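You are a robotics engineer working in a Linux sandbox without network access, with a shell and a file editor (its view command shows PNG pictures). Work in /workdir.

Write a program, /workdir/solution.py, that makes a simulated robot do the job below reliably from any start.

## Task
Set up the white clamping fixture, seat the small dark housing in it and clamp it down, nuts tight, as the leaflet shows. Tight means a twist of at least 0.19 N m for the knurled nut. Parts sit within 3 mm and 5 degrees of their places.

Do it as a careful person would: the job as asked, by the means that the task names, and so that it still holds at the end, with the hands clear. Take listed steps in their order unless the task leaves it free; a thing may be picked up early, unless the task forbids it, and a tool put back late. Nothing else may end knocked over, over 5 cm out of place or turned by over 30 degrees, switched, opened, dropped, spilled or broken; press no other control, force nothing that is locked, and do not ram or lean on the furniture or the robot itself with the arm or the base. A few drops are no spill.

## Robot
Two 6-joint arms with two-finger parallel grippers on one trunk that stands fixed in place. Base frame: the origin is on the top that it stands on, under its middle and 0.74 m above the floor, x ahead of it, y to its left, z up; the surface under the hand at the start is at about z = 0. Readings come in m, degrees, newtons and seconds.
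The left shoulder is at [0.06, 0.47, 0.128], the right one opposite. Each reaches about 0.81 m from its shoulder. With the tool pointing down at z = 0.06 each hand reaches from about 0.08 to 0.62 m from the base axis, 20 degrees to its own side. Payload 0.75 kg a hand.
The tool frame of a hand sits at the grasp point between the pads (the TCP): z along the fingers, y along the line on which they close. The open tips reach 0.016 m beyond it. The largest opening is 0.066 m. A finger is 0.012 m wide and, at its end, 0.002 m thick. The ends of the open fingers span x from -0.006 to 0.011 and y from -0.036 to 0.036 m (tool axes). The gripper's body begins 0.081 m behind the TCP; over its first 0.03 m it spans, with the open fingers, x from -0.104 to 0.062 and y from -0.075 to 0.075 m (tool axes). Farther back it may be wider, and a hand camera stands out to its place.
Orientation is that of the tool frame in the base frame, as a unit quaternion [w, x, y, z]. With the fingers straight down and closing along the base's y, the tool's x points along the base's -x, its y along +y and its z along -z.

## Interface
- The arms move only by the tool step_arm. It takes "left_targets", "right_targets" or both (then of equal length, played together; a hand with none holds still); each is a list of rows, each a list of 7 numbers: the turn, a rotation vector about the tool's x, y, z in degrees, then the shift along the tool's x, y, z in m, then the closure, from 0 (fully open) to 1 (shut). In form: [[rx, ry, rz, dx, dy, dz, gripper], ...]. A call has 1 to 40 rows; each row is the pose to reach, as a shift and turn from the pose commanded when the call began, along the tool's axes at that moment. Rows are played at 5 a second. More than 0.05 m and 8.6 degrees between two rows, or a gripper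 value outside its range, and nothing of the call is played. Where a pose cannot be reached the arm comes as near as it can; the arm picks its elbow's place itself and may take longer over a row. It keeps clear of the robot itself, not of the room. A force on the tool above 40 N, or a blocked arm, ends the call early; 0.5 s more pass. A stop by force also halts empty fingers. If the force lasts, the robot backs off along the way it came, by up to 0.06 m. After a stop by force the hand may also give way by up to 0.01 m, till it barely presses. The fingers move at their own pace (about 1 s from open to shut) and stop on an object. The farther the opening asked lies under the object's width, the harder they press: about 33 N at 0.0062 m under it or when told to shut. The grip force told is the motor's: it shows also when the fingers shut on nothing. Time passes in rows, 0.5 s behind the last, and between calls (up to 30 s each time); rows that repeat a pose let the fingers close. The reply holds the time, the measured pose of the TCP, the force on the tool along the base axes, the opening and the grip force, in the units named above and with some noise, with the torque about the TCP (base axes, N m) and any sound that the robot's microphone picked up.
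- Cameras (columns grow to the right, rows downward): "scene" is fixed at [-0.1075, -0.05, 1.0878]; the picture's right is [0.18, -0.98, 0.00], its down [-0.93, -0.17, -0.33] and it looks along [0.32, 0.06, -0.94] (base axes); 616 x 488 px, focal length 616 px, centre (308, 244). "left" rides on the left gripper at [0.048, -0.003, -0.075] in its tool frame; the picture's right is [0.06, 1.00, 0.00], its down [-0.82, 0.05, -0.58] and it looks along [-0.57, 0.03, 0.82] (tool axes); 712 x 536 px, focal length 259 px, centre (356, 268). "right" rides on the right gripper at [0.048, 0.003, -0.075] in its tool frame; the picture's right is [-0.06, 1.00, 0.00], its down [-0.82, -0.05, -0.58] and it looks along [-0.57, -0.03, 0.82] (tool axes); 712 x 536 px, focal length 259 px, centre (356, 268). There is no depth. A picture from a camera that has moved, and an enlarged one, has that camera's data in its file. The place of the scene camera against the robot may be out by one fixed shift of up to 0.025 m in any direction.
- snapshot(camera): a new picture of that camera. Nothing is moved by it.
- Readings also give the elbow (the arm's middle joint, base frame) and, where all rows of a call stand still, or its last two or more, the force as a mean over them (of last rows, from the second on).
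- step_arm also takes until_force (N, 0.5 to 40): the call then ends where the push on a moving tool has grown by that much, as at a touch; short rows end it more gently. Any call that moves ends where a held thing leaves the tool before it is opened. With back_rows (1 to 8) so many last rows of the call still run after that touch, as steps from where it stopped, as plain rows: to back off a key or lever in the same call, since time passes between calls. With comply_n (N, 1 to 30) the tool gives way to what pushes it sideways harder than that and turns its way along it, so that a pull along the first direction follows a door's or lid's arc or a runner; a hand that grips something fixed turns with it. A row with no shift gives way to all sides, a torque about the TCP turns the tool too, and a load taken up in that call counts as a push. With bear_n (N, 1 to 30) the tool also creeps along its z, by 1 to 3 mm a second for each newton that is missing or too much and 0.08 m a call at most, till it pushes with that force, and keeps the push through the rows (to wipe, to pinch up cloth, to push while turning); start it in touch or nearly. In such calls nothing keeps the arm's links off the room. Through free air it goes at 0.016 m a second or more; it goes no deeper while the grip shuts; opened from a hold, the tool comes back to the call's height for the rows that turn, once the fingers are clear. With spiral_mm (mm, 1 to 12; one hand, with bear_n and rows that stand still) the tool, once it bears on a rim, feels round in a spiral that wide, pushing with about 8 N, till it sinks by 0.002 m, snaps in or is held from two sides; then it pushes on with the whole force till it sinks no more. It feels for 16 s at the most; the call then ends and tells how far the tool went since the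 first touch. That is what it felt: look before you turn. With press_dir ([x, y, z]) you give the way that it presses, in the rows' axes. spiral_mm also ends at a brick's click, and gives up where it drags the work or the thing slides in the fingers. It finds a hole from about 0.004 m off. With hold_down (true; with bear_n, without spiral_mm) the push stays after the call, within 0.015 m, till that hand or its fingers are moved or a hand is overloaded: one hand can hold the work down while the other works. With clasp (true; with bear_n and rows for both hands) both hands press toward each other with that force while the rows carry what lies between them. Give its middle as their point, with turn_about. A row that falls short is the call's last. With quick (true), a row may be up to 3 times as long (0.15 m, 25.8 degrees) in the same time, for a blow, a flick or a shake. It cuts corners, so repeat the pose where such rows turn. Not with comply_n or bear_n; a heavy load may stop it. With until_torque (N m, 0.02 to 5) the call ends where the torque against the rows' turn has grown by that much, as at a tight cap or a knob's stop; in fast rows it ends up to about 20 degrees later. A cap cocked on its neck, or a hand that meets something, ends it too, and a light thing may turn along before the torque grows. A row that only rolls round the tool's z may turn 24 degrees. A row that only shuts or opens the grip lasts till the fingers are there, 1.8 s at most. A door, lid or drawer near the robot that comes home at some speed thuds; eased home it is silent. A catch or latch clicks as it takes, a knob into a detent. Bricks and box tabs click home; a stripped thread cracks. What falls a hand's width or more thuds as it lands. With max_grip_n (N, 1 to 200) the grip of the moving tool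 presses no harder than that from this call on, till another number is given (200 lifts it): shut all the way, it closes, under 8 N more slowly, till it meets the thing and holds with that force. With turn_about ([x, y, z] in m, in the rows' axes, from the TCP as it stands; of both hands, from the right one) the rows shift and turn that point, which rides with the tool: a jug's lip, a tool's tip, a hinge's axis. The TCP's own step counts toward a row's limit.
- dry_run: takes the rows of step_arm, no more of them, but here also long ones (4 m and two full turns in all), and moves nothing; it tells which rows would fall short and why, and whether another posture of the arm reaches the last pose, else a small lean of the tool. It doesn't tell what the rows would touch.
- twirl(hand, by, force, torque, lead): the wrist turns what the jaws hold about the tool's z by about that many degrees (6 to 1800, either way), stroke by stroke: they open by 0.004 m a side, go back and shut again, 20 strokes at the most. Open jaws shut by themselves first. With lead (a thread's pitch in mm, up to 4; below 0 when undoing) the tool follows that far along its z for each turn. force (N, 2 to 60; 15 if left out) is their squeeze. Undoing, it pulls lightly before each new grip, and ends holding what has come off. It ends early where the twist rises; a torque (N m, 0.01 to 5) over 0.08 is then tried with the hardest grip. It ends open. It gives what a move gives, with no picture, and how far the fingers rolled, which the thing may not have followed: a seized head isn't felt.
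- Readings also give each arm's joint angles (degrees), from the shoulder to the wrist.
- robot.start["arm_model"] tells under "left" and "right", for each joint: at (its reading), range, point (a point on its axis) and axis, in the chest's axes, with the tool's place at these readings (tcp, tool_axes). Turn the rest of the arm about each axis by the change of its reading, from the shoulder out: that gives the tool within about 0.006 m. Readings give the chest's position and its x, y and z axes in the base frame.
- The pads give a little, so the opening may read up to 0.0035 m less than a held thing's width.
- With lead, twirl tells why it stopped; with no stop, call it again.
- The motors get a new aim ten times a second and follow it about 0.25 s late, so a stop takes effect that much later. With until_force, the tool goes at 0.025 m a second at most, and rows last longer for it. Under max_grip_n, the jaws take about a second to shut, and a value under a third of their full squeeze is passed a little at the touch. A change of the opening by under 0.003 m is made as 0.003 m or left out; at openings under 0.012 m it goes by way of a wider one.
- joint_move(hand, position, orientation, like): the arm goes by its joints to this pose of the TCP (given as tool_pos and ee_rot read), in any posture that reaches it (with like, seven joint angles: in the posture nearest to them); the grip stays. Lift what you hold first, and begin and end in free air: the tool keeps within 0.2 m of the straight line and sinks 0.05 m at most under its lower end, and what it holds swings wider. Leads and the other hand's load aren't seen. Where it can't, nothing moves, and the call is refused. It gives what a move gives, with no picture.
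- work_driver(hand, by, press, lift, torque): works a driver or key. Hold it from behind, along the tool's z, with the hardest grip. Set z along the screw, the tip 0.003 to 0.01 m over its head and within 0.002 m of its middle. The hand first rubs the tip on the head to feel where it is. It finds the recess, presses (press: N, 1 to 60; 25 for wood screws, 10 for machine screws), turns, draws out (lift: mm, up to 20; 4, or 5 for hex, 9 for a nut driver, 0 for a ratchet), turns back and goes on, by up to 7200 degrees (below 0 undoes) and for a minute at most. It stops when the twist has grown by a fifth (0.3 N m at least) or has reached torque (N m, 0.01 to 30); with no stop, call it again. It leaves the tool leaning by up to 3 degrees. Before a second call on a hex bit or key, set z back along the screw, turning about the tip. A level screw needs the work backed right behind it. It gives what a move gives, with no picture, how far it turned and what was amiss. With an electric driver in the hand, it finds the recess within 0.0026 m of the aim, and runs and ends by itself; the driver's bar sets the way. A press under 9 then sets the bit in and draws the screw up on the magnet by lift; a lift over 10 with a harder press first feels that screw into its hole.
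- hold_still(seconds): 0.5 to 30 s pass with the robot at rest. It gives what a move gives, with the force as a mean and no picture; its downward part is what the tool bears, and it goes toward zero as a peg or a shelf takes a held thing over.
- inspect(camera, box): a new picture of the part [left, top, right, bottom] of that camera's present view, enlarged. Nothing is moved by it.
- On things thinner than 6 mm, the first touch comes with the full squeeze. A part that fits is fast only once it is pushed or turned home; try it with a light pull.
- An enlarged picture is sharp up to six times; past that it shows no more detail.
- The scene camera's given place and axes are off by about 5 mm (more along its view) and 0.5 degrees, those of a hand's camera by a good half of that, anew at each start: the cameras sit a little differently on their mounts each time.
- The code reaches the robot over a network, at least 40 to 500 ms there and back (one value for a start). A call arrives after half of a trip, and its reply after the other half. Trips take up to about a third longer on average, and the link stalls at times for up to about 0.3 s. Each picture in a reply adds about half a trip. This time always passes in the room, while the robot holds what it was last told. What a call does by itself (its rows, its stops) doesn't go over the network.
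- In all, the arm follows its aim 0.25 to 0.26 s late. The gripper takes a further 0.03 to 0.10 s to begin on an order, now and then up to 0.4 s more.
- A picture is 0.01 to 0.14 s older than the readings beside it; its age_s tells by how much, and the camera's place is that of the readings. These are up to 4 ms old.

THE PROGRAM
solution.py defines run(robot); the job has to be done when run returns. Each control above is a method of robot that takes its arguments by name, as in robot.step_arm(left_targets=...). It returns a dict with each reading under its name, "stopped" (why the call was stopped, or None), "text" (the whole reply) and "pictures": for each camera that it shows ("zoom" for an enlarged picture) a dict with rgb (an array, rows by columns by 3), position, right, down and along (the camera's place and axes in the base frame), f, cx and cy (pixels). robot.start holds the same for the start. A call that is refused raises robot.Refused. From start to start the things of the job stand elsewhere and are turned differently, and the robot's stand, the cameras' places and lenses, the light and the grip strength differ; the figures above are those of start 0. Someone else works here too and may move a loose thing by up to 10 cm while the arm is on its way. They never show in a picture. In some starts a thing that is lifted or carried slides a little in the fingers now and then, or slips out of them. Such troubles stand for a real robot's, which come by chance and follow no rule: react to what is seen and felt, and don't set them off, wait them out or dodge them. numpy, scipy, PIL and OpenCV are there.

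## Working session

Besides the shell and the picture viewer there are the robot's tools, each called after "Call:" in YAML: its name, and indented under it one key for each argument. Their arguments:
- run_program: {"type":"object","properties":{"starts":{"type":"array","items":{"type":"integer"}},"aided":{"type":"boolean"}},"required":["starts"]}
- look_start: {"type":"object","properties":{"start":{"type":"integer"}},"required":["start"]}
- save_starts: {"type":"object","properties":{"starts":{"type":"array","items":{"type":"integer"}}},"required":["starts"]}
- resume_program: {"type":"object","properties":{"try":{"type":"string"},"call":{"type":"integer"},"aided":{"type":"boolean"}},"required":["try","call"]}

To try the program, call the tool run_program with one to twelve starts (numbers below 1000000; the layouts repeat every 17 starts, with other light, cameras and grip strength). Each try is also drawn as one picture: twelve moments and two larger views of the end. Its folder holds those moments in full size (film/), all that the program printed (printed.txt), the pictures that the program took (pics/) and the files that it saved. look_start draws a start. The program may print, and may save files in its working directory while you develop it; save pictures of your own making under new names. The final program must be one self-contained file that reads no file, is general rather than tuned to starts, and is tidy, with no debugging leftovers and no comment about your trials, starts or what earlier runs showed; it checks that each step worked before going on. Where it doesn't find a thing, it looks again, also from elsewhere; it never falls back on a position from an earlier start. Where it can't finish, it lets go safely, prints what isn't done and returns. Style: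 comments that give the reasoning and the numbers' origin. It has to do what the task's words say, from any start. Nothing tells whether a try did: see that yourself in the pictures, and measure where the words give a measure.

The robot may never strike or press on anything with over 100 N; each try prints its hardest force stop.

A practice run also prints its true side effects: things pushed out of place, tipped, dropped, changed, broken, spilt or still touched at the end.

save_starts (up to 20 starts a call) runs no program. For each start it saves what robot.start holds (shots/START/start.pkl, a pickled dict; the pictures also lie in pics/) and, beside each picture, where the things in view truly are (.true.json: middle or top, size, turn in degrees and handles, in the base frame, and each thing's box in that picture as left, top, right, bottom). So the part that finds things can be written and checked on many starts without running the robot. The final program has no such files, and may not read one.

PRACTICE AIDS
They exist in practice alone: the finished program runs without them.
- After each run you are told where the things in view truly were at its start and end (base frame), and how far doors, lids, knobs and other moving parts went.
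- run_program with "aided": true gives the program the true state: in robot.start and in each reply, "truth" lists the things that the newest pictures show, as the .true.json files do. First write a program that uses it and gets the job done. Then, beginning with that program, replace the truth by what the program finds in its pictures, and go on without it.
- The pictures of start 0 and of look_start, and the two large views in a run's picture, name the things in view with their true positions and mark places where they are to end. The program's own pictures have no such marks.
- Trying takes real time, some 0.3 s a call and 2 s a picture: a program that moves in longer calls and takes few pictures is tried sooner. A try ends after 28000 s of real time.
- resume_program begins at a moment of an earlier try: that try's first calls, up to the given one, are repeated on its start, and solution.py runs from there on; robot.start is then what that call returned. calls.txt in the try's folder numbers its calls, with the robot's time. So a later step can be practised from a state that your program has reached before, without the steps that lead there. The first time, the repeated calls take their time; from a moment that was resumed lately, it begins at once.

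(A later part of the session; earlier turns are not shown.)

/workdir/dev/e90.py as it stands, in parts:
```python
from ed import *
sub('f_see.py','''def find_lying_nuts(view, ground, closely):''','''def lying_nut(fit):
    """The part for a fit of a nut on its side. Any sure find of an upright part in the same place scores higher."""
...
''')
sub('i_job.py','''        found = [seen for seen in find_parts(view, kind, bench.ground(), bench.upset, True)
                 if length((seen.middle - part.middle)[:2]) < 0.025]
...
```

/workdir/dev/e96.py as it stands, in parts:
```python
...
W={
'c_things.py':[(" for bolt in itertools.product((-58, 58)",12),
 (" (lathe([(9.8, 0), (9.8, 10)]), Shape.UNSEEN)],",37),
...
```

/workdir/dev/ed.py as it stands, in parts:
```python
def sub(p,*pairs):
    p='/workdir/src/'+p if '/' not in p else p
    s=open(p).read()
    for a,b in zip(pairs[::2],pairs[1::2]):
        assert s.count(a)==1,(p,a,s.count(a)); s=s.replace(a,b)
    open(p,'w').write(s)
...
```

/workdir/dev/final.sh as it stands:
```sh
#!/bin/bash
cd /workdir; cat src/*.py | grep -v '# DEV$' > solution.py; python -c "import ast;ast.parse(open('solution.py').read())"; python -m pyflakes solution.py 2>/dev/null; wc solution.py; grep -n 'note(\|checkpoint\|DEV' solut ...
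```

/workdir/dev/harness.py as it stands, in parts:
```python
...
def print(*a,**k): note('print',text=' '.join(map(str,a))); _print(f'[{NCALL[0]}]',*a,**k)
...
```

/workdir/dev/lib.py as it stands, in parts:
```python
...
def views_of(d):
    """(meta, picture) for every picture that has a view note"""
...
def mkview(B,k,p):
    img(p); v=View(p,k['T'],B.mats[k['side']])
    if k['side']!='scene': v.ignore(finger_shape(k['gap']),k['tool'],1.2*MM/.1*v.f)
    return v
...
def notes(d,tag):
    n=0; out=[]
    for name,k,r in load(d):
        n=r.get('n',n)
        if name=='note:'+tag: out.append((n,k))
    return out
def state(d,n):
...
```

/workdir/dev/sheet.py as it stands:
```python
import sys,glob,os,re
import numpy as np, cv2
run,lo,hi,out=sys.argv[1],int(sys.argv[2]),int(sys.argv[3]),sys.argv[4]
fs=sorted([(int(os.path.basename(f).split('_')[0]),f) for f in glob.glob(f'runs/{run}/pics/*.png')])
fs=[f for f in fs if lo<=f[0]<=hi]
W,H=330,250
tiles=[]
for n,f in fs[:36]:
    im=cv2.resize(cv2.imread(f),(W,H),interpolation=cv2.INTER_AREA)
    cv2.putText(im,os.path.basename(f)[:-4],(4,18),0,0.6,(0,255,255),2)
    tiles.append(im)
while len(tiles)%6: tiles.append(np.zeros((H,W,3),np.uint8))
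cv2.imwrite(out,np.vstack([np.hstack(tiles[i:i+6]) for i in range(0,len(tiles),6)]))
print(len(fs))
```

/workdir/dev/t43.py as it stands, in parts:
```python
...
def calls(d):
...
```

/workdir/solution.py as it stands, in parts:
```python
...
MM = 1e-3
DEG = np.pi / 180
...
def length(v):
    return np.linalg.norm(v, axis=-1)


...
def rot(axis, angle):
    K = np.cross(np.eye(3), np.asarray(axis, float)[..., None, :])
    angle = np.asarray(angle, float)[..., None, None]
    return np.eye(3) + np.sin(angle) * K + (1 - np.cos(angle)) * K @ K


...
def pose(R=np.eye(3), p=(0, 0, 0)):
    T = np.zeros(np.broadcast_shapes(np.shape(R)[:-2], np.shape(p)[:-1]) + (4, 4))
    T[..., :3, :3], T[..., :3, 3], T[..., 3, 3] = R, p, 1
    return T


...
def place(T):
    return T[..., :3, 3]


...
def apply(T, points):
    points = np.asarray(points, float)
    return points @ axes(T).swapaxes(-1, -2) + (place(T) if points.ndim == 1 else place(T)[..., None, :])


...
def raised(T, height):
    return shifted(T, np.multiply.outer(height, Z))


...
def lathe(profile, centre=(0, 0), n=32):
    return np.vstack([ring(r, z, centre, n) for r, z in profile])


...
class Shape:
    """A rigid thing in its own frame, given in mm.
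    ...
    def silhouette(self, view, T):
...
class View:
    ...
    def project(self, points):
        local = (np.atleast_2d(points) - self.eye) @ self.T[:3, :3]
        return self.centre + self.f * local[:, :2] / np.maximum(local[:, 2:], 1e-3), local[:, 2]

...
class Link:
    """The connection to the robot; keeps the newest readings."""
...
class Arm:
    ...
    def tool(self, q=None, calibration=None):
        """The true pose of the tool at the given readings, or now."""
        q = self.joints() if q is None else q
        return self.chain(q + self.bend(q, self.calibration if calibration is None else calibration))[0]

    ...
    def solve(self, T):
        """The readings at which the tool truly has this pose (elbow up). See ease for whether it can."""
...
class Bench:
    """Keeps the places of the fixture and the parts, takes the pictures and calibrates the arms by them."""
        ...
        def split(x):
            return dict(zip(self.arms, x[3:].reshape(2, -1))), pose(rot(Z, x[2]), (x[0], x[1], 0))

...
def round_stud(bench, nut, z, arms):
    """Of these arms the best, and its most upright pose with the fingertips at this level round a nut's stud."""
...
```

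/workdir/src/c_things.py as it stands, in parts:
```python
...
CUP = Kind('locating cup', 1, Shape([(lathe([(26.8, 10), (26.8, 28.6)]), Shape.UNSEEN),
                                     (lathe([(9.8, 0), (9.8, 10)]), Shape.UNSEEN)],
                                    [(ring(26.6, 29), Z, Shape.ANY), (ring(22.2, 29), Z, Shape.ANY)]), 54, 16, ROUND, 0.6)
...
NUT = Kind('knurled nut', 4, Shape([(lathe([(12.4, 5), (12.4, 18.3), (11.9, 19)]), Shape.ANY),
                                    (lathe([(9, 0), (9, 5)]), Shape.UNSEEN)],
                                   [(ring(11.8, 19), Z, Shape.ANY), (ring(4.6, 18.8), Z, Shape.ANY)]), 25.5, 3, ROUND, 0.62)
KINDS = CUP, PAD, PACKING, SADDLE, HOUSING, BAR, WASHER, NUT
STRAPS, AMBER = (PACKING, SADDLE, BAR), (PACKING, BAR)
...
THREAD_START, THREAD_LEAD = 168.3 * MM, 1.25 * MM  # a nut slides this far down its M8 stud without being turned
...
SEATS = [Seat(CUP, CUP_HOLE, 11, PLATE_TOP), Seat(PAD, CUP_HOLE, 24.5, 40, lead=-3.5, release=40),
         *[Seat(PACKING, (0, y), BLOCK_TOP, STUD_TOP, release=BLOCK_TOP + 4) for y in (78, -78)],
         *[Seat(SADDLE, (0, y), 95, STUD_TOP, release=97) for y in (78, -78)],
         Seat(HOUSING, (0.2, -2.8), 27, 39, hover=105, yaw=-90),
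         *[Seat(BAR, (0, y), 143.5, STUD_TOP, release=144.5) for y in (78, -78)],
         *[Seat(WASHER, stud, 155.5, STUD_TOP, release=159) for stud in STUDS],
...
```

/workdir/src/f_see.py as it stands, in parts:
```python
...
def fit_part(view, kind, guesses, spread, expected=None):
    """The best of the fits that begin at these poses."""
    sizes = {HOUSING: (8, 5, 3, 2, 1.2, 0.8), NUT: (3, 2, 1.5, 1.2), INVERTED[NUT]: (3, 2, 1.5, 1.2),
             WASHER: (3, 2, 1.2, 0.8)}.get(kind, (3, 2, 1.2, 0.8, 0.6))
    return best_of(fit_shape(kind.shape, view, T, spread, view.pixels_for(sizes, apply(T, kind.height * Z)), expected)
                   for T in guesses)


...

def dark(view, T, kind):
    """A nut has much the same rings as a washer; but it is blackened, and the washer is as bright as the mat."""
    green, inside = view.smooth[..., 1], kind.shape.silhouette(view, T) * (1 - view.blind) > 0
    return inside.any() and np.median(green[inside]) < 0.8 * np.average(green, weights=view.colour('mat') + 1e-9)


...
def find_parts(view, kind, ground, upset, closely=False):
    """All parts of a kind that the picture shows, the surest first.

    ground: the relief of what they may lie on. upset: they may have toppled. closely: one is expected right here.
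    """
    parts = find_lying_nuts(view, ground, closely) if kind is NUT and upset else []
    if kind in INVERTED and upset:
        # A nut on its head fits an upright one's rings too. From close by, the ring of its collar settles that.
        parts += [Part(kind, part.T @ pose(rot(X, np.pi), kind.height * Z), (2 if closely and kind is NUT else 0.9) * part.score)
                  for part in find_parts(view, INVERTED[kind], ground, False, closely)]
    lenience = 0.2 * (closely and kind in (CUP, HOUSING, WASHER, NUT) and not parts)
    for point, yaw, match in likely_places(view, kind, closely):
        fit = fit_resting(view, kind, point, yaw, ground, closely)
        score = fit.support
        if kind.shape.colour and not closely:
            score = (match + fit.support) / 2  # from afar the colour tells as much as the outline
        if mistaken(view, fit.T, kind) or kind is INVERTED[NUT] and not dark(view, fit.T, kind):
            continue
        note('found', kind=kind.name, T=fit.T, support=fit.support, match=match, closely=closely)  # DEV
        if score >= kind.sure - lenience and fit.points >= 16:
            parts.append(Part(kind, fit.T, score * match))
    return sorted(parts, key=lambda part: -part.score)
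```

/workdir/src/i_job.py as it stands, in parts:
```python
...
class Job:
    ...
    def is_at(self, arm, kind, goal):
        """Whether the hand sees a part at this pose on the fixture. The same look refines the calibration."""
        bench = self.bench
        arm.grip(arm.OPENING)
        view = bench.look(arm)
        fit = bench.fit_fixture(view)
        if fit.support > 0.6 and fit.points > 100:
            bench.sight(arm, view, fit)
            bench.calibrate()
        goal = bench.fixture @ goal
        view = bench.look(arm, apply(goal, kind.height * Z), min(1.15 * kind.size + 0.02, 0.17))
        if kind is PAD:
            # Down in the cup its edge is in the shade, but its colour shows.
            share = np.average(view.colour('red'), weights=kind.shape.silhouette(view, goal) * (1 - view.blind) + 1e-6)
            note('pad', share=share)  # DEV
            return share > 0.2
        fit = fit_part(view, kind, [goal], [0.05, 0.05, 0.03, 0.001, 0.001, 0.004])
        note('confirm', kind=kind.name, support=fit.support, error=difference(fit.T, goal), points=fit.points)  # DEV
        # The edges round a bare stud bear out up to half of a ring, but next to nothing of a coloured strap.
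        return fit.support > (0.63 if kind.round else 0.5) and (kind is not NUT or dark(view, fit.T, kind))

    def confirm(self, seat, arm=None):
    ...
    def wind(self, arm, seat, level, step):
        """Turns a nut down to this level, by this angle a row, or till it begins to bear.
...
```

View /tmp/a.png

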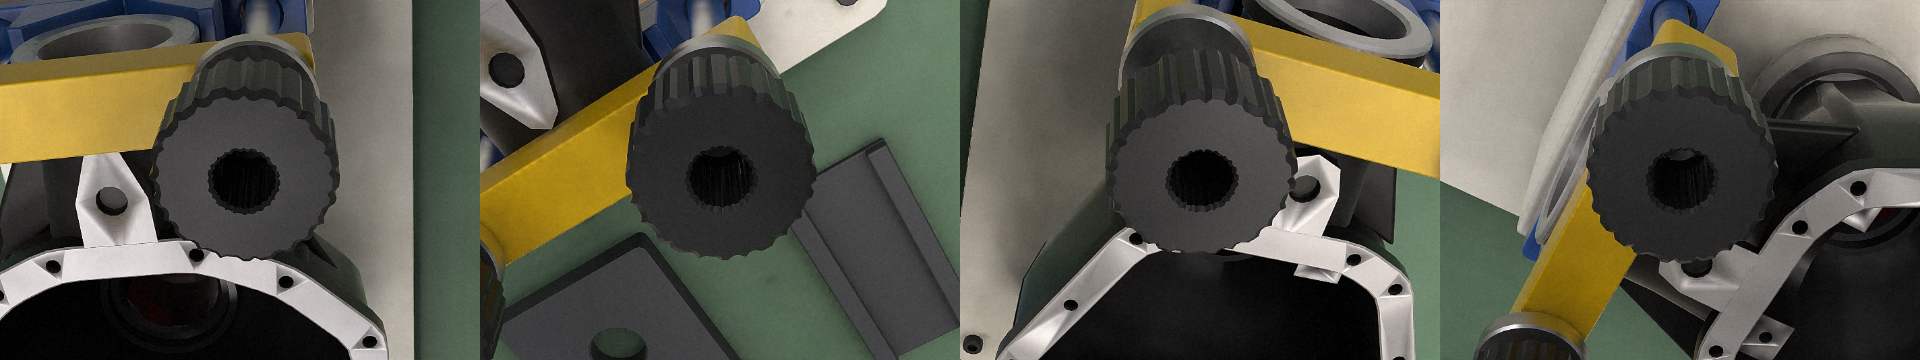

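```bash
cd /workdir/dev; cat > e91.py <<'E'
from ed import *
sub('f_see.py','''def dark(view, T, kind):
    """A nut has much the same rings as a washer; but it is blackened, and the washer is as bright as the mat."""
    green, inside = view.smooth[..., 1], kind.shape.silhouette(view, T) * (1 - view.blind) > 0''','''def dark(view, T, shape):
    """A nut has much the same rings as a washer; but it is blackened, while washers and studs are as bright as the mat."""
    green, inside = view.smooth[..., 1], shape.silhouette(view, T) * (1 - view.blind) > 0''')
sub('f_see.py','not dark(view, fit.T, kind):','not dark(view, fit.T, kind.shape):')
sub('i_job.py','''        # The edges round a bare stud bear out up to half of a ring, but next to nothing of a coloured strap.
        return fit.support > (0.63 if kind.round else 0.5) and (kind is not NUT or dark(view, fit.T, kind))
''','''        if kind is NUT and not dark(view, fit.T, BORE):
            return False
        # The edges round a bare stud bear out up to half of a ring, but next to nothing of a coloured strap.
        return fit.support > (0.63 if kind.round else 0.5)
''')
sub('c_things.py','''KINDS = CUP,''','''BORE = Shape([(lathe([(3.5, 18), (3.5, 19)]), Shape.UNSEEN)])  # the mouth of a nut's hole
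KINDS = CUP,''')
E
python e91.py && cd .. && dev/final.sh && python dev/lint.py; grep -n "dark(" solution.py; cd dev; cat > t103.py <<'E'
from lib import *
import multiprocessing as mp, os
def one(d):
    L,st,V=views_of(d); B=Bench(Link(types.SimpleNamespace(start=st))); out=[]
    byn={p['n']:(k,p) for k,p in V}; cal=notes(d,'cal'); nuts=[s for s in SEATS if s.kind is NUT]
    for n,k in notes(d,'confirm'):
        if k['kind']=='knurled nut':
            kk,p=byn[n]; v=mkview(B,kk,p); x=[c['x'] for m,c in cal if m<=n][-1]; F=pose(rot(Z,x[2]),(x[0],x[1],0))
            goals=[F@raised(s.T,THREAD_START-s.T[2,3]) for s in nuts]
            g=min(goals,key=lambda T:length(v.project(apply(T,NUT.height*Z))[0][0]-np.array(v.size)/2))
            fit=fit_part(v,NUT,[g],[0.05,0.05,0.03,0.001,0.001,0.004])
            out.append(f"{fit.support:.2f}:{dark(v,fit.T,BORE)}")
    return d+' '+' '.join(out)
with mp.Pool(2) as P:
    for s in P.map(one,[f'039_start{s}' for s in range(75,87)]): print(s)
E
timeout 100 python t103.py
cat > t104.py <<'E'
from lib import *
# dry check of wind's rows against the interface's limits
st=sorted(glob.glob('/workdir/runs/039_start83/state_*.pz'),key=lambda f:int(f.split('_')[-1][:-3]))
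job=state('039_start83',int(st[-3].split('_')[-1][:-3])); seat=SEATS[-4]; nut=job.seated[seat]
nut.T=raised(nut.T,THREAD_START-nut.T[2,3]); nut.bears=False
arm,T=round_stud(job.bench,nut,THREAD_START+2*MM,job.bench.arms); q=arm.solve(T); arm.aim=q.copy()
link=job.link; s=arm.side
link.state=dict(link.state); link.state[f'{s}_finger_gap']=0.024
cur={'q':q.copy()}; arm.joints=lambda:arm.aim.copy()
def call(name,**k):
    r=np.array(k[f'{s}_targets']); d=np.diff(np.vstack([np.zeros(7),r]),axis=0)
    print(name,len(r),{a:b for a,b in k.items() if 'targets' not in a},'end',r[-1,3:6]*1000,'closure',r[[0,-1],6],'last',r[-5:,[5,6]].tolist() if len(r)<22 and 'until_torque' not in k else '')
    return {'stopped':None}
link.call=call
job.wind(arm,seat,THREAD_START-2.0*MM,23*DEG); print(nut.T[2,3],(place(arm.tool(arm.aim))-place(arm.tool(q)))*1000)
E
timeout 60 python t104.py
```

```text
  2268  16427 123951 solution.py
1218:def dark(view, T, shape):
1317:        if mistaken(view, fit.T, kind) or kind is INVERTED[NUT] and not dark(view, fit.T, kind.shape):
2074:        if kind is NUT and not dark(view, fit.T, BORE):
039_start75 0.83:True 0.88:True 0.95:True 0.84:True
039_start76 0.92:True 0.88:True 0.95:True 0.89:True
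039_start77 0.86:True 0.90:True 0.34:False 0.94:True 0.93:True
039_start78 0.90:True 0.87:True 0.83:True 0.90:True
039_start79 0.87:True 0.82:True 0.97:True 0.89:True
039_start80 0.86:True 0.89:True 0.91:True 0.90:True
039_start81 0.93:True 0.92:True 0.86:True 0.93:True
039_start82 0.85:True 0.89:True 0.97:True 0.93:True
039_start83 0.76:True 0.43:True 0.89:True 0.93:True 0.91:True
039_start84 0.88:True 0.94:True 0.92:True 0.91:True
039_start85 0.92:True 0.94:True 0.93:True 0.93:True
039_start86 0.87:True 0.91:True 0.88:True 0.93:True
step_arm 13 {} end [ 0.354 -0.17   8.129] closure [0.402 1.   ] last [[0.0, 0.401515], [0.008129, 1.0], [0.008129, 1.0], [0.008129, 1.0], [0.008129, 1.0]]
step_arm 14 {'until_torque': 0.18} end [0. 0. 0.] closure [1. 1.] last 
step_arm 2 {} end [ 0.19  -0.034 -5.076] closure [0.402 0.402] last [[0.0, 0.401515], [-0.005076, 0.401515]]
step_arm 17 {} end [0. 0. 0.] closure [0.402 1.   ] last [[0.0, 0.401515], [0.0, 0.401515], [0.0, 0.401515], [0.0, 0.401515], [0.0, 1.0]]
step_arm 12 {'until_torque': 0.18} end [0. 0. 0.] closure [1. 1.] last 
0.1663 [ 0.181 -0.244 -3.006]
```

```bash
cd /workdir; cp solution.py old/final_041.py; cp -r src old/src_041
```

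```text
(no output)
```

Call:
run_program:
  starts: [106,107,109,115]

```text
start 106: the program ran to its end; ended at 1832 s after 894 calls; force stops 0; side effects: none; picture: runs/041_start106/film.png
truly, at the start (base frame, m): locating cup middle [0.243, -0.055, 0.015], turned 127.0 degrees; nose pad middle [0.45, 0.145, 0.024], turned -90.0 degrees; small axle housing middle [0.359, -0.272, 0.068], turned 0.0 degrees; brass packing piece middle [0.352, 0.095, 0.011], turned -89.0 degrees; vee saddle middle [0.476, -0.153, 0.012], turned 160.0 degrees; clamp bar middle [0.203, -0.198, 0.006], turned 162.0 degrees; brass packing piece middle [0.302, 0.142, 0.008], turned -99.0 degrees; vee saddle middle [0.402, 0.23, 0.012], turned 31.0 degrees; clamp bar middle [0.261, -0.158, 0.006], turned 18.0 degrees; thick washer middle [0.273, 0.031, 0.003], turned 60.0 degrees; thick washer middle [0.402, 0.049, 0.003], turned 29.0 degrees; thick washer middle [0.173, 0.193, 0.003], turned -146.0 degrees; thick washer middle [0.167, 0.011, 0.003], turned -165.0 degrees; knurled nut middle [0.48, -0.004, 0.01], turned -71.0 degrees; knurled nut middle [0.09, 0.079, 0.01], turned 124.0 degrees; knurled nut middle [0.296, 0.197, 0.01], turned -37.0 degrees
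truly, at the end (base frame, m): locating cup middle [0.362, -0.12, 0.026], turned -143.0 degrees; small axle housing middle [0.37, -0.114, 0.087], turned -89.0 degrees; vee saddle middle [0.369, -0.033, 0.107], turned 90.0 degrees; clamp bar middle [0.37, -0.033, 0.149], turned 89.0 degrees; brass packing piece middle [0.37, -0.189, 0.092], turned 90.0 degrees; vee saddle middle [0.371, -0.189, 0.107], turned -90.0 degrees; clamp bar middle [0.37, -0.189, 0.15], turned 89.0 degrees; thick washer middle [0.399, -0.033, 0.158], turned -39.0 degrees; thick washer middle [0.34, -0.189, 0.158], turned 8.0 degrees; thick washer middle [0.399, -0.19, 0.159], turned -160.0 degrees; knurled nut middle [0.399, -0.189, 0.171], turned 9.0 degrees; knurled nut middle [0.341, -0.189, 0.17], turned 30.0 degrees; knurled nut middle [0.341, -0.033, 0.17], turned -128.0 degrees; knurled nut middle [0.399, -0.033, 0.17], turned 129.0 degrees; pinion gear middle [0.345, -0.471, 0.024], turned 180.0 degrees; side gear middle [0.26, -0.56, 0.012], turned -90.0 degrees
Trying again: the packing piece is not where it was seen.
Trying again: the packing piece has turned in the fingers.

start 107: the program ran to its end; ended at 1832 s after 879 calls; force stops 0; side effects: none; picture: runs/041_start107/film.png
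truly, at the start (base frame, m): locating cup middle [0.224, 0.228, 0.015], turned -108.0 degrees; nose pad middle [0.45, 0.145, 0.024], turned -90.0 degrees; small axle housing middle [0.359, -0.272, 0.068], turned 0.0 degrees; brass packing piece middle [0.352, 0.077, 0.011], turned -80.0 degrees; vee saddle middle [0.43, 0.245, 0.012], turned -89.0 degrees; clamp bar middle [0.121, -0.285, 0.006], turned -106.0 degrees; brass packing piece middle [0.345, 0.159, 0.007], turned -85.0 degrees; vee saddle middle [0.153, 0.127, 0.012], turned -139.0 degrees; clamp bar middle [0.248, -0.107, 0.006], turned -169.0 degrees; thick washer middle [0.24, 0.054, 0.003], turned 94.0 degrees; thick washer middle [0.313, 0.293, 0.003], turned 9.0 degrees; thick washer middle [0.234, -0.021, 0.003], turned 64.0 degrees; thick washer middle [0.187, 0.34, 0.003], turned 0.0 degrees; knurled nut middle [0.117, -0.175, 0.01], turned 75.0 degrees; knurled nut middle [0.476, -0.181, 0.01], turned 152.0 degrees; knurled nut middle [0.496, -0.088, 0.01], turned 42.0 degrees
truly, at the end (base frame, m): locating cup middle [0.362, -0.12, 0.026], turned 114.0 degrees; nose pad middle [0.362, -0.12, 0.025], turned -68.0 degrees; small axle housing middle [0.37, -0.113, 0.087], turned -90.0 degrees; brass packing piece middle [0.369, -0.033, 0.092], turned -90.0 degrees; vee saddle middle [0.369, -0.033, 0.107], turned 90.0 degrees; clamp bar middle [0.37, -0.033, 0.15], turned 89.0 degrees; brass packing piece middle [0.37, -0.189, 0.092], turned -90.0 degrees; vee saddle middle [0.37, -0.189, 0.107], turned -90.0 degrees; clamp bar middle [0.37, -0.189, 0.15], turned 89.0 degrees; thick washer middle [0.341, -0.033, 0.158], turned 76.0 degrees; thick washer middle [0.341, -0.188, 0.158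], turned -26.0 degrees; thick washer middle [0.399, -0.033, 0.158], turned -68.0 degrees; thick washer middle [0.399, -0.19, 0.158], turned -40.0 degrees; knurled nut middle [0.341, -0.189, 0.17], turned -17.0 degrees; knurled nut middle [0.341, -0.033, 0.17], turned 87.0 degrees; knurled nut middle [0.399, -0.189, 0.17], turned 88.0 degrees
Trying again: the locating cup slipped out of the hand (stopped in row 6 (left hand): the held thing left the tool; the commanded pose is now the measured one).
Trying again: the packing piece has turned in the fingers.
Trying again: the knurled nut slipped out of the hand (stopped in row 6 (right hand): the held thing left the tool; the commanded pose is now the measured one).
Trying again: the knurled nut slipped out of the hand (stopped in row 15 (right hand): the held thing left the tool; the commanded pose is now the measured one).

start 109: the program ran to its end; ended at 1658 s after 870 calls; force stops 1, the hardest at 57 N; side effects: none; picture: runs/041_start109/film.png
truly, at the start (base frame, m): locating cup middle [0.482, 0.022, 0.015], turned -147.0 degrees; nose pad middle [0.45, 0.195, 0.024], turned -90.0 degrees; small axle housing middle [0.359, -0.222, 0.068], turned 0.0 degrees; brass packing piece middle [0.372, 0.144, 0.01], turned -85.0 degrees; vee saddle middle [0.195, 0.128, 0.012], turned -164.0 degrees; clamp bar middle [0.197, -0.354, 0.006], turned 88.0 degrees; brass packing piece middle [0.277, 0.207, 0.003], turned -69.0 degrees; vee saddle middle [0.229, 0.329, 0.012], turned -142.0 degrees; clamp bar middle [0.179, -0.249, 0.006], turned -81.0 degrees; thick washer middle [0.416, 0.271, 0.003], turned -176.0 degrees; thick washer middle [0.285, 0.095, 0.003], turned -128.0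 degrees; thick washer middle [0.239, -0.055, 0.003], turned -90.0 degrees; thick washer middle [0.135, 0.215, 0.003], turned -30.0 degrees; knurled nut middle [0.48, -0.072, 0.01], turned -136.0 degrees; knurled nut middle [0.498, -0.218, 0.01], turned 105.0 degrees; knurled nut middle [0.177, -0.16, 0.01], turned 43.0 degrees
truly, at the end (base frame, m): locating cup middle [0.362, -0.07, 0.026], turned -85.0 degrees; small axle housing middle [0.37, -0.063, 0.087], turned -90.0 degrees; brass packing piece middle [0.37, 0.017, 0.092], turned -90.0 degrees; vee saddle middle [0.37, 0.017, 0.107], turned 90.0 degrees; clamp bar middle [0.37, -0.139, 0.15], turned 89.0 degrees; vee saddle middle [0.371, -0.139, 0.107], turned 90.0 degrees; clamp bar middle [0.37, 0.017, 0.149], turned -91.0 degrees; thick washer middle [0.399, 0.016, 0.158], turned -113.0 degrees; thick washer middle [0.341, 0.017, 0.158], turned -39.0 degrees; thick washer middle [0.341, -0.139, 0.158], turned -7.0 degrees; knurled nut middle [0.341, -0.139, 0.17], turned 168.0 degrees; knurled nut middle [0.341, 0.017, 0.17], turned 49.0 degrees; knurled nut middle [0.399, -0.139, 0.171], turned 155.0 degrees; knurled nut middle [0.399, 0.017, 0.17], turned 106.0 degrees; side gear middle [0.26, -0.51, 0.012], turned -90.0 degrees; dowel middle [0.36, -0.535, 0.016], turned -90.0 degrees
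Trying again: the packing piece has turned in the fingers.
Trying again: the left arm stopped: stopped in row 10 (left hand): the force on the tool passed its limit at 57 N (the readings are from after the stop); the commanded pose is now the measured one.

start 115: the program ran to its end; ended at 1820 s after 869 calls; force stops 0; side effects: none; picture: runs/041_start115/film.png
truly, at the start (base frame, m): locating cup middle [0.153, 0.169, 0.015], turned -116.0 degrees; nose pad middle [0.45, 0.295, 0.024], turned -90.0 degrees; small axle housing middle [0.367, -0.203, 0.06], turned 11.0 degrees; brass packing piece middle [0.353, 0.22, 0.011], turned -76.0 degrees; vee saddle middle [0.207, 0.432, 0.012], turned -80.0 degrees; clamp bar middle [0.193, -0.164, 0.006], turned 122.0 degrees; brass packing piece middle [0.294, 0.32, 0.003], turned -108.0 degrees; vee saddle middle [0.332, 0.405, 0.012], turned 58.0 degrees; clamp bar middle [0.221, 0.027, 0.006], turned -147.0 degrees; thick washer middle [0.238, 0.161, 0.003], turned -63.0 degrees; thick washer middle [0.067, 0.215, 0.003], turned -99.0 degrees; thick washer middle [0.07, 0.318, 0.003], turned -143.0 degrees; thick washer middle [0.235, 0.113, 0.003], turned 142.0 degrees; knurled nut middle [0.395, 0.322, 0.01], turned -87.0 degrees; knurled nut middle [0.142, 0.077, 0.01], turned -81.0 degrees; knurled nut middle [0.479, 0.098, 0.01], turned -132.0 degrees
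truly, at the end (base frame, m): locating cup middle [0.362, 0.031, 0.026], turned -56.0 degrees; nose pad middle [0.362, 0.031, 0.025], turned 157.0 degrees; small axle housing middle [0.37, 0.037, 0.087], turned -90.0 degrees; brass packing piece middle [0.37, -0.039, 0.092], turned 90.0 degrees; vee saddle middle [0.371, -0.039, 0.107], turned -90.0 degrees; clamp bar middle [0.37, -0.039, 0.15], turned 90.0 degrees; brass packing piece middle [0.37, 0.117, 0.092], turned -89.0 degrees; vee saddle middle [0.37, 0.117, 0.107], turned 91.0 degrees; clamp bar middle [0.37, 0.117, 0.15], turned -91.0 degrees; thick washer middle [0.399, 0.116, 0.158], turned -40.0 degrees; thick washer middle [0.34, -0.04, 0.158], turned -23.0 degrees; thick washer middle [0.399, -0.04, 0.159], turned -171.0 degrees; thick washer middle [0.341, 0.117, 0.158], turned 156.0 degrees; knurled nut middle [0.399, 0.117, 0.17], turned -151.0 degrees; knurled nut middle [0.341, 0.117, 0.17], turned -119.0 degrees; knurled nut middle [0.341, -0.039, 0.17], turned 84.0 degrees
Trying again: the fingers shut to 36 mm on the nose pad.
Trying again: the nose pad has turned in the fingers.
Trying again: the thick washer has turned in the fingers.
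Trying again: no free way for the arm.
```

```bash
cd /workdir; python - <<'E'
import cv2,glob
for s in (106,107,109,115):
    print(s, cv2.imread(f'runs/041_start{s}/film.png').shape, sorted(glob.glob(f'runs/041_start{s}/film/*'))[-3:])
E
stat -c '%w | %y %n' runs/041_start*/printed.txt runs/041_start*/film.png; grep -n -v " s step_arm$\| s snapshot$\| s inspect$" runs/041_start109/calls.txt | head -20
```

```text
106 (1000, 1280, 3) ['runs/041_start106/film/09_1284s.png', 'runs/041_start106/film/10_1503s.png', 'runs/041_start106/film/11_1832s.png']
107 (1000, 1280, 3) ['runs/041_start107/film/09_1320s.png', 'runs/041_start107/film/10_1550s.png', 'runs/041_start107/film/11_1832s.png']
109 (1000, 1280, 3) ['runs/041_start109/film/09_1185s.png', 'runs/041_start109/film/10_1385s.png', 'runs/041_start109/film/11_1658s.png']
115 (1000, 1280, 3) ['runs/041_start115/film/09_1254s.png', 'runs/041_start115/film/10_1549s.png', 'runs/041_start115/film/11_1820s.png']
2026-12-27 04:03:14.524787248 +0000 | 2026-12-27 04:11:58.208763730 +0000 runs/041_start106/printed.txt
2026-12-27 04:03:14.223044485 +0000 | 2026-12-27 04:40:05.448687958 +0000 runs/041_start107/printed.txt
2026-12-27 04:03:14.063901800 +0000 | 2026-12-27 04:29:26.944716633 +0000 runs/041_start109/printed.txt
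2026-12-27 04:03:13.179204800 +0000 | 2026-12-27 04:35:10.776701192 +0000 runs/041_start115/printed.txt
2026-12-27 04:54:21.736649503 +0000 | 1970-01-01 00:00:00.000000000 +0000 runs/041_start106/film.png
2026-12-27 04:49:31.348662544 +0000 | 1970-01-01 00:00:00.000000000 +0000 runs/041_start107/film.png
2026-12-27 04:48:52.764664277 +0000 | 1970-01-01 00:00:00.000000000 +0000 runs/041_start109/film.png
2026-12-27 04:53:45.708651121 +0000 | 1970-01-01 00:00:00.000000000 +0000 runs/041_start115/film.png
1:1 0.8 s joint_move
4:4 4.9 s joint_move
542:542 954.9 s joint_move
748:748 1429.8 s joint_move
772:772 1466.8 s joint_move
788:788 1496.7 s joint_move
800:800 1521.6 s joint_move
```

View /workdir/runs/041_start109/film.png

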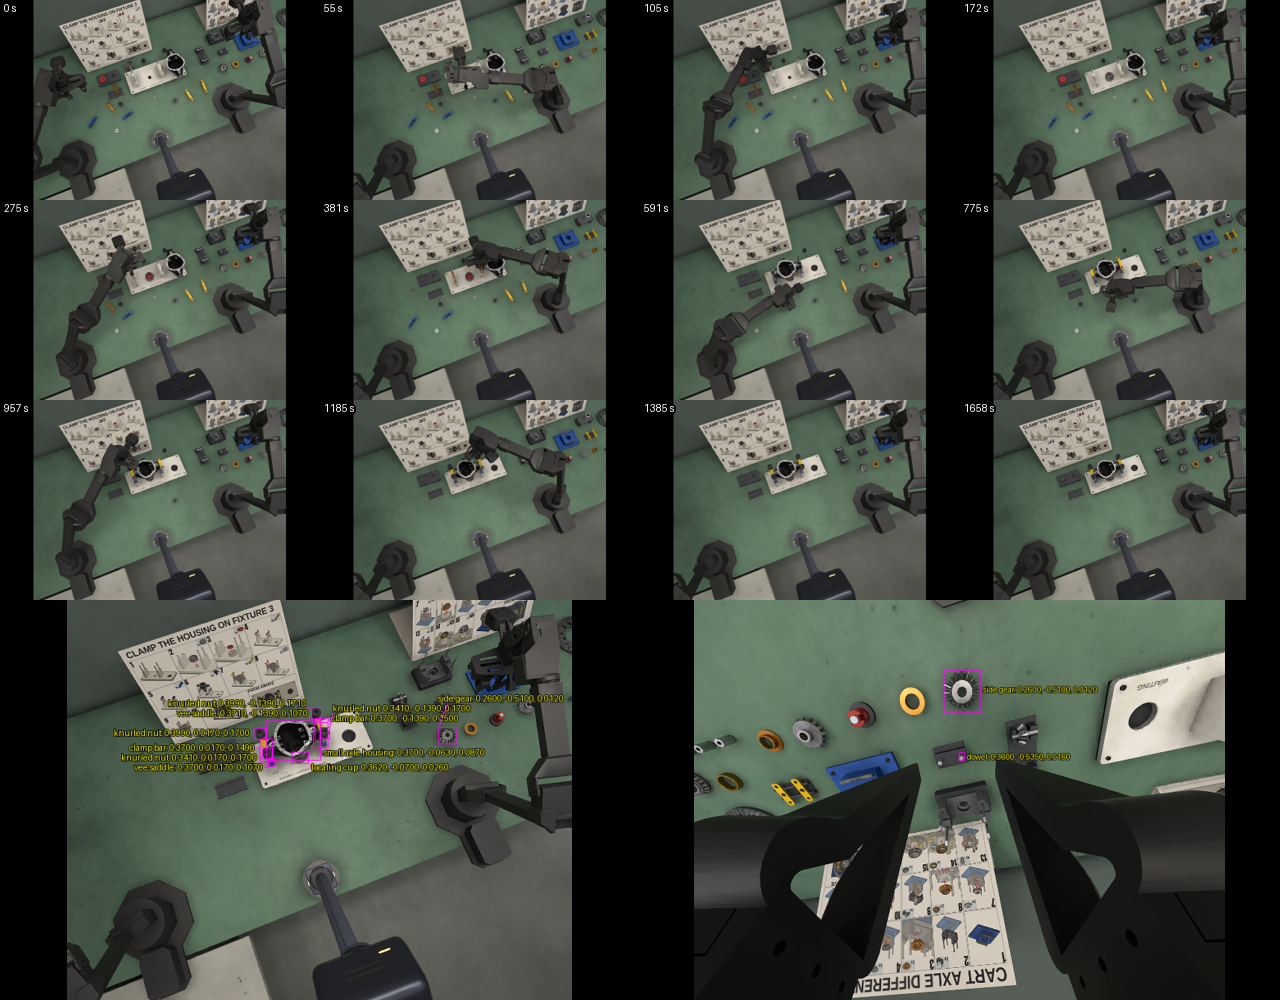

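```bash
cd /workdir; python - <<'E'
import cv2,glob,os,numpy as np
cv2.imwrite('/tmp/a.png',np.vstack([cv2.resize(cv2.imread(f'runs/041_start{s}/film.png')[600:],None,fx=1.4,fy=1.4) for s in (106,107,115)]))
L=[l.split() for l in open('runs/041_start109/calls.txt') if l[0].isdigit()]
idx=[i for i,l in enumerate(L) if l[3] in('inspect','snapshot')]
ps=sorted(int(os.path.basename(f).split('_')[0]) for f in glob.glob('runs/041_start109/pics/*.json')); ps=[p for p in ps if p>0]
m=dict(zip(idx,ps))
print(' | '.join(f"{L[n][0]} {L[n][3][:4]}{m.get(n,'')} {float(L[n][1])-float(L[n-1][1]):.1f}" for n in range(512,570)))
near=[p for i,p in m.items() if 515<i<575]; os.system(f'python dev/sheet.py 041_start109 {near[0]} {near[-1]} /tmp/b.png')
E
ls runs/041_start109/film
```

```text
9
513 step 2.0 | 514 step 1.2 | 515 insp565 0.0 | 516 step 3.6 | 517 insp567 0.1 | 518 snap568 0.1 | 519 step 2.1 | 520 step 2.0 | 521 step 1.7 | 522 step 1.2 | 523 step 1.1 | 524 insp575 0.1 | 525 step 1.2 | 526 step 1.8 | 527 step 1.1 | 528 snap579 0.1 | 529 insp580 0.3 | 530 step 1.4 | 531 step 2.2 | 532 step 3.2 | 533 step 3.5 | 534 step 1.1 | 535 step 4.6 | 536 step 4.9 | 537 step 5.0 | 538 step 5.3 | 539 step 2.8 | 540 step 0.9 | 541 step 1.9 | 542 join 0.9 | 543 step 1.8 | 544 step 1.2 | 545 step 1.1 | 546 step 2.3 | 547 step 1.2 | 548 step 3.1 | 549 step 3.7 | 550 step 4.8 | 551 step 4.7 | 552 step 4.7 | 553 step 4.2 | 554 step 4.9 | 555 step 0.9 | 556 step 1.0 | 557 step 2.0 | 558 step 5.7 | 559 step 4.2 | 560 insp612 0.1 | 561 step 3.6 | 562 step 2.4 | 563 step 1.1 | 564 step 2.0 | 565 step 1.2 | 566 insp619 0.0 | 567 step 4.6 | 568 insp621 0.1 | 569 snap622 0.1 | 570 step 1.3
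00_0s.png
01_55s.png
02_105s.png
03_172s.png
04_275s.png
05_381s.png
06_591s.png
07_775s.png
08_957s.png
09_1185s.png
10_1385s.png
11_1658s.png
```

View /tmp/a.png

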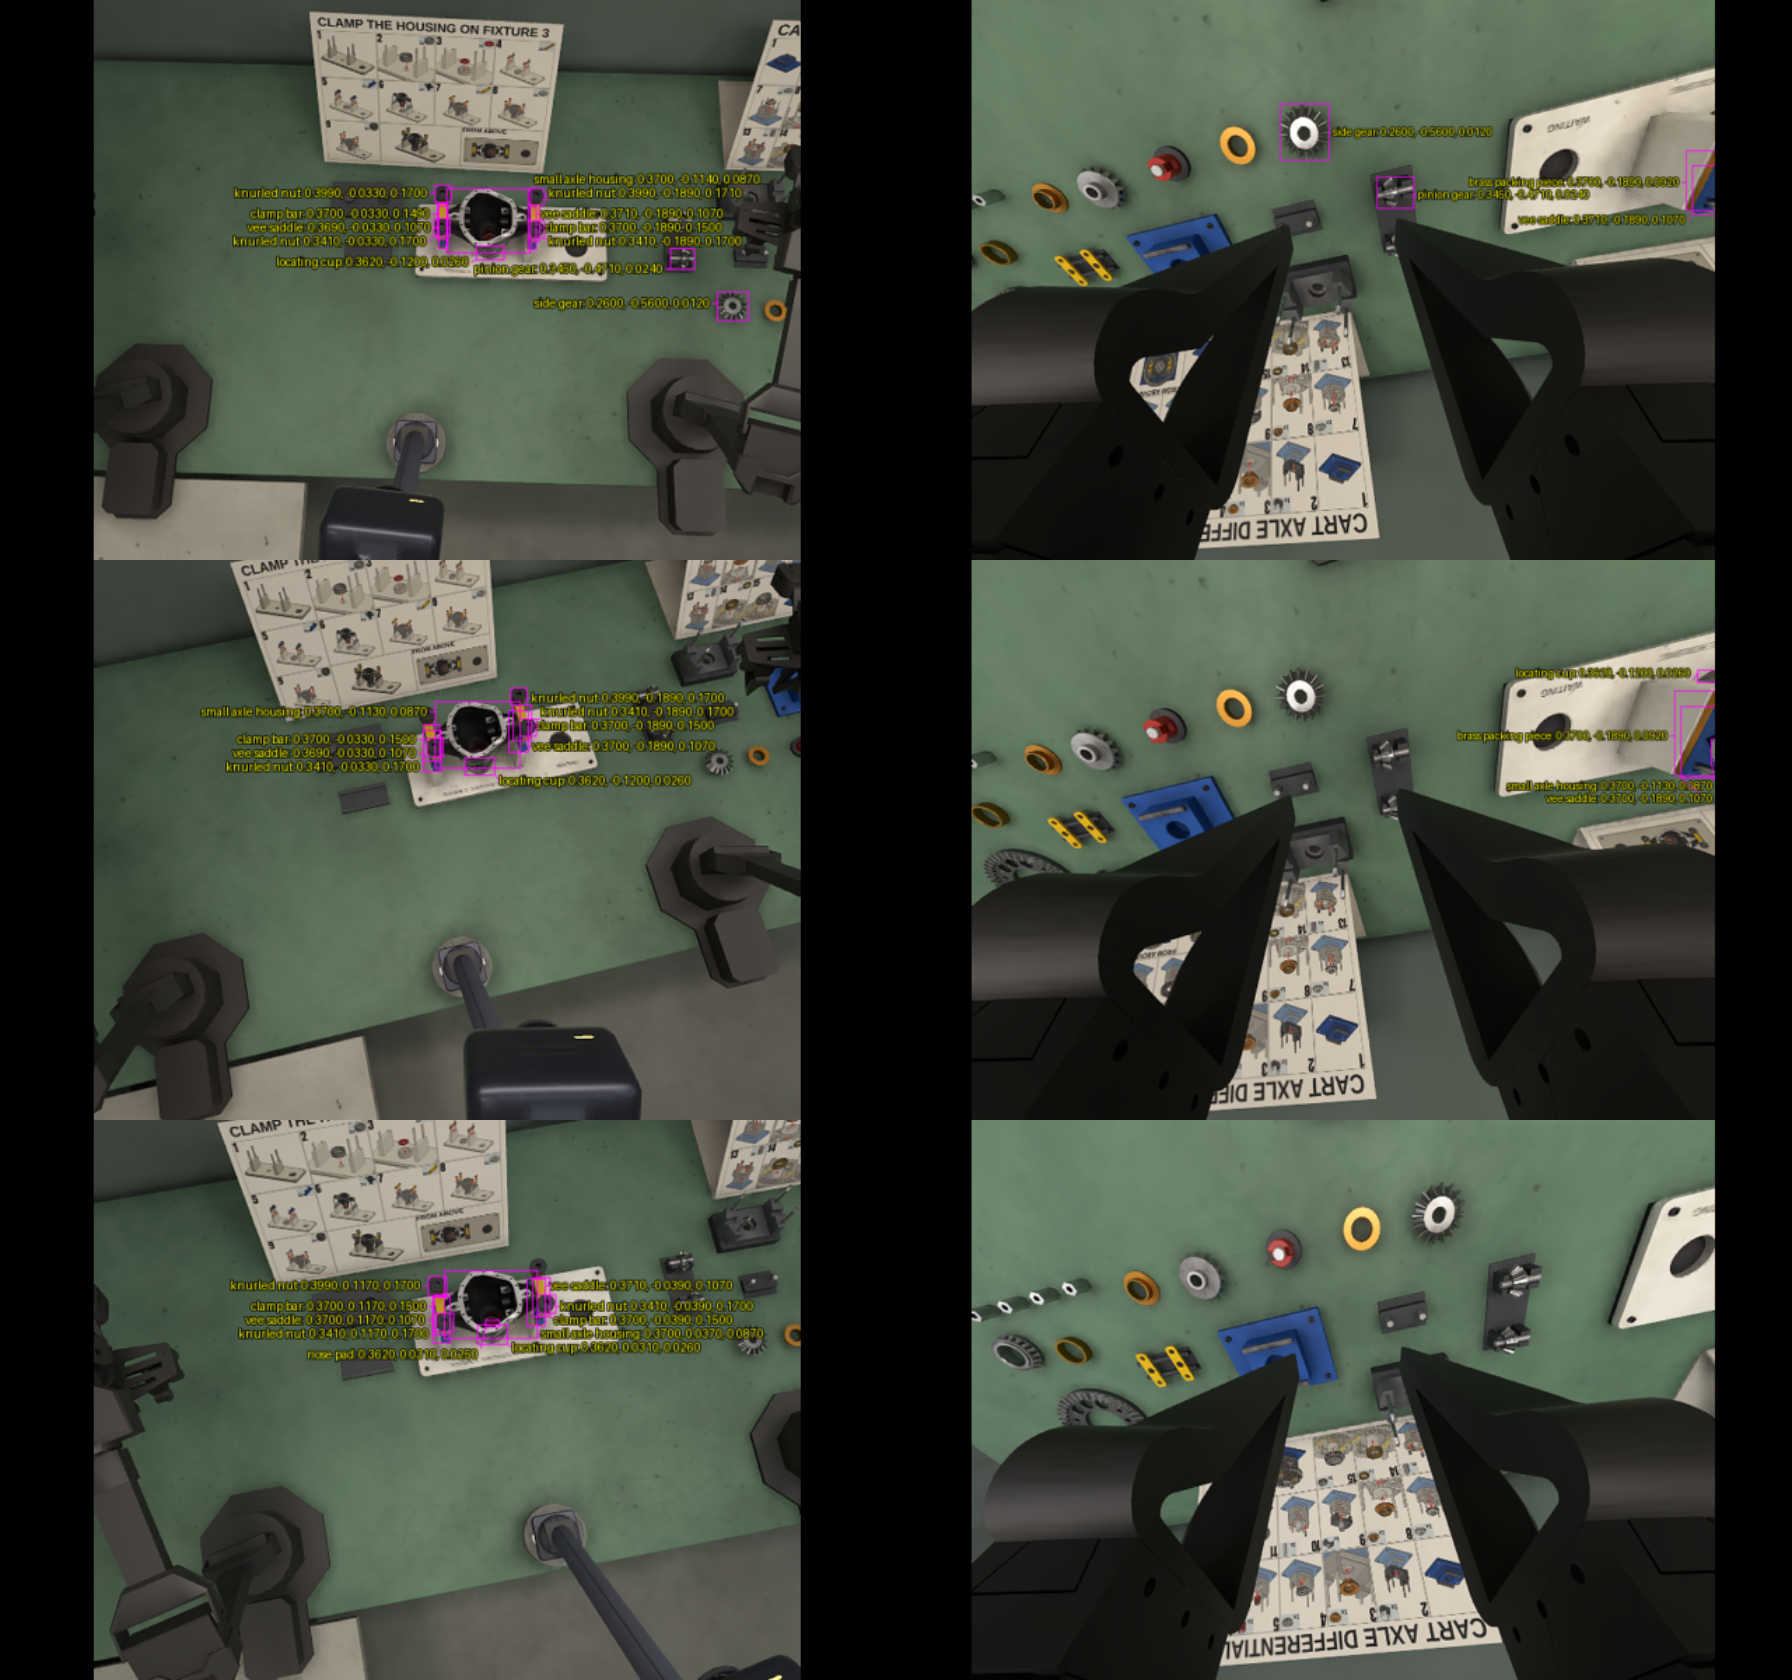

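View /tmp/b.png

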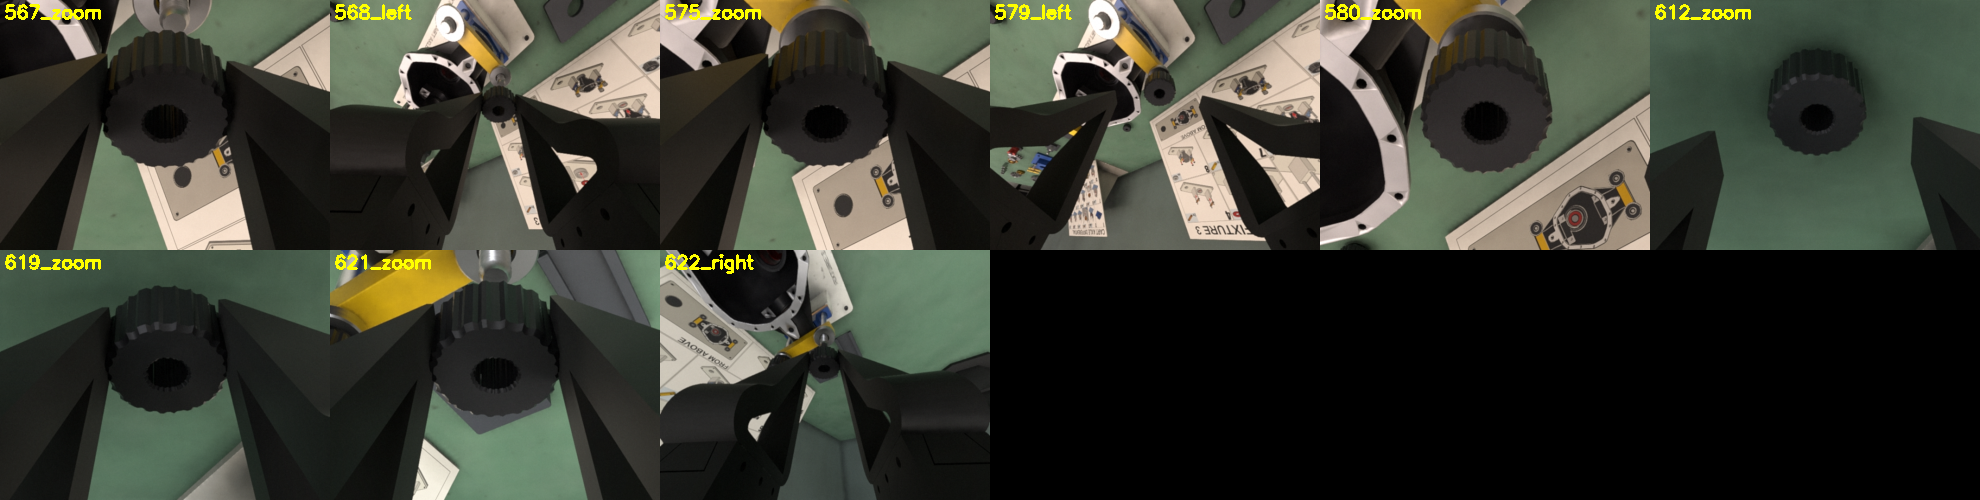

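```bash
cd /workdir; cmp solution.py runs/041_start107/solution.py && echo same; python dev/lint.py; grep -n -i "open(\|pickle\|truth\|# DEV\|note(" solution.py; for d in 040_start9{3,4,5,6,7,8} 041_start*; do for f in runs/$d/printed.txt; do echo "== $f"; cut -c1-90 $f; done; done 2>/dev/null; python - <<'E'
import cv2,glob,numpy as np
ims=[]
for s in (106,107,109,115):
    im=cv2.imread(sorted(glob.glob(f'runs/041_start{s}/film/*'))[-1]); h,w=im.shape[:2]
    ims.append(cv2.resize(im[int(.15*h):int(.55*h),int(.33*w):int(.75*w)],(900,680),interpolation=cv2.INTER_CUBIC))
cv2.imwrite('/tmp/a.png',np.vstack([np.hstack(ims[:2]),np.hstack(ims[2:])]))
E
```

```text
same
long lines 0 130
== runs/040_start93/printed.txt
Trying again: the packing piece has turned in the fingers.
== runs/040_start94/printed.txt
Trying again: the thick washer has turned in the fingers.
== runs/040_start95/printed.txt
Trying again: the fingers shut to 35 mm on the nose pad.
Trying again: the knurled nut is not where it was seen.
== runs/040_start96/printed.txt
Trying again: the locating cup has turned in the fingers.
== runs/040_start97/printed.txt
Trying again: the thick washer slipped out of the hand (stopped in row 4 (left hand): the 
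Trying again: the thick washer has turned in the fingers.
Trying again: the knurled nut slipped out of the hand (stopped in row 8 (left hand): the h
== runs/040_start98/printed.txt
Trying again: the packing piece has turned in the fingers.
Trying again: the knurled nut slipped out of the hand (stopped in row 6 (left hand): the h
Trying again: the knurled nut slipped out of the hand (stopped in row 6 (left hand): the h
Trying again: the knurled nut is not where it was seen.
Trying again: no way to bring a knurled nut to its place.
Trying again: no way to bring a knurled nut to its place.
Trying again: no way to bring a knurled nut to its place.
Trying again: the knurled nut is not where it was seen.
Trying again: the knurled nut is not where it was seen.
Giving up: the knurled nut is not where it was seen. Not done: put on a knurled nut; tight
== runs/041_start106/printed.txt
Trying again: the packing piece is not where it was seen.
Trying again: the packing piece has turned in the fingers.
== runs/041_start107/printed.txt
Trying again: the locating cup slipped out of the hand (stopped in row 6 (left hand): the 
Trying again: the packing piece has turned in the fingers.
Trying again: the knurled nut slipped out of the hand (stopped in row 6 (right hand): the 
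Trying again: the knurled nut slipped out of the hand (stopped in row 15 (right hand): the
== runs/041_start109/printed.txt
Trying again: the packing piece has turned in the fingers.
Trying again: the left arm stopped: stopped in row 10 (left hand): the force on the tool p
== runs/041_start115/printed.txt
Trying again: the fingers shut to 36 mm on the nose pad.
Trying again: the nose pad has turned in the fingers.
Trying again: the thick washer has turned in the fingers.
Trying again: no free way for the arm.
```

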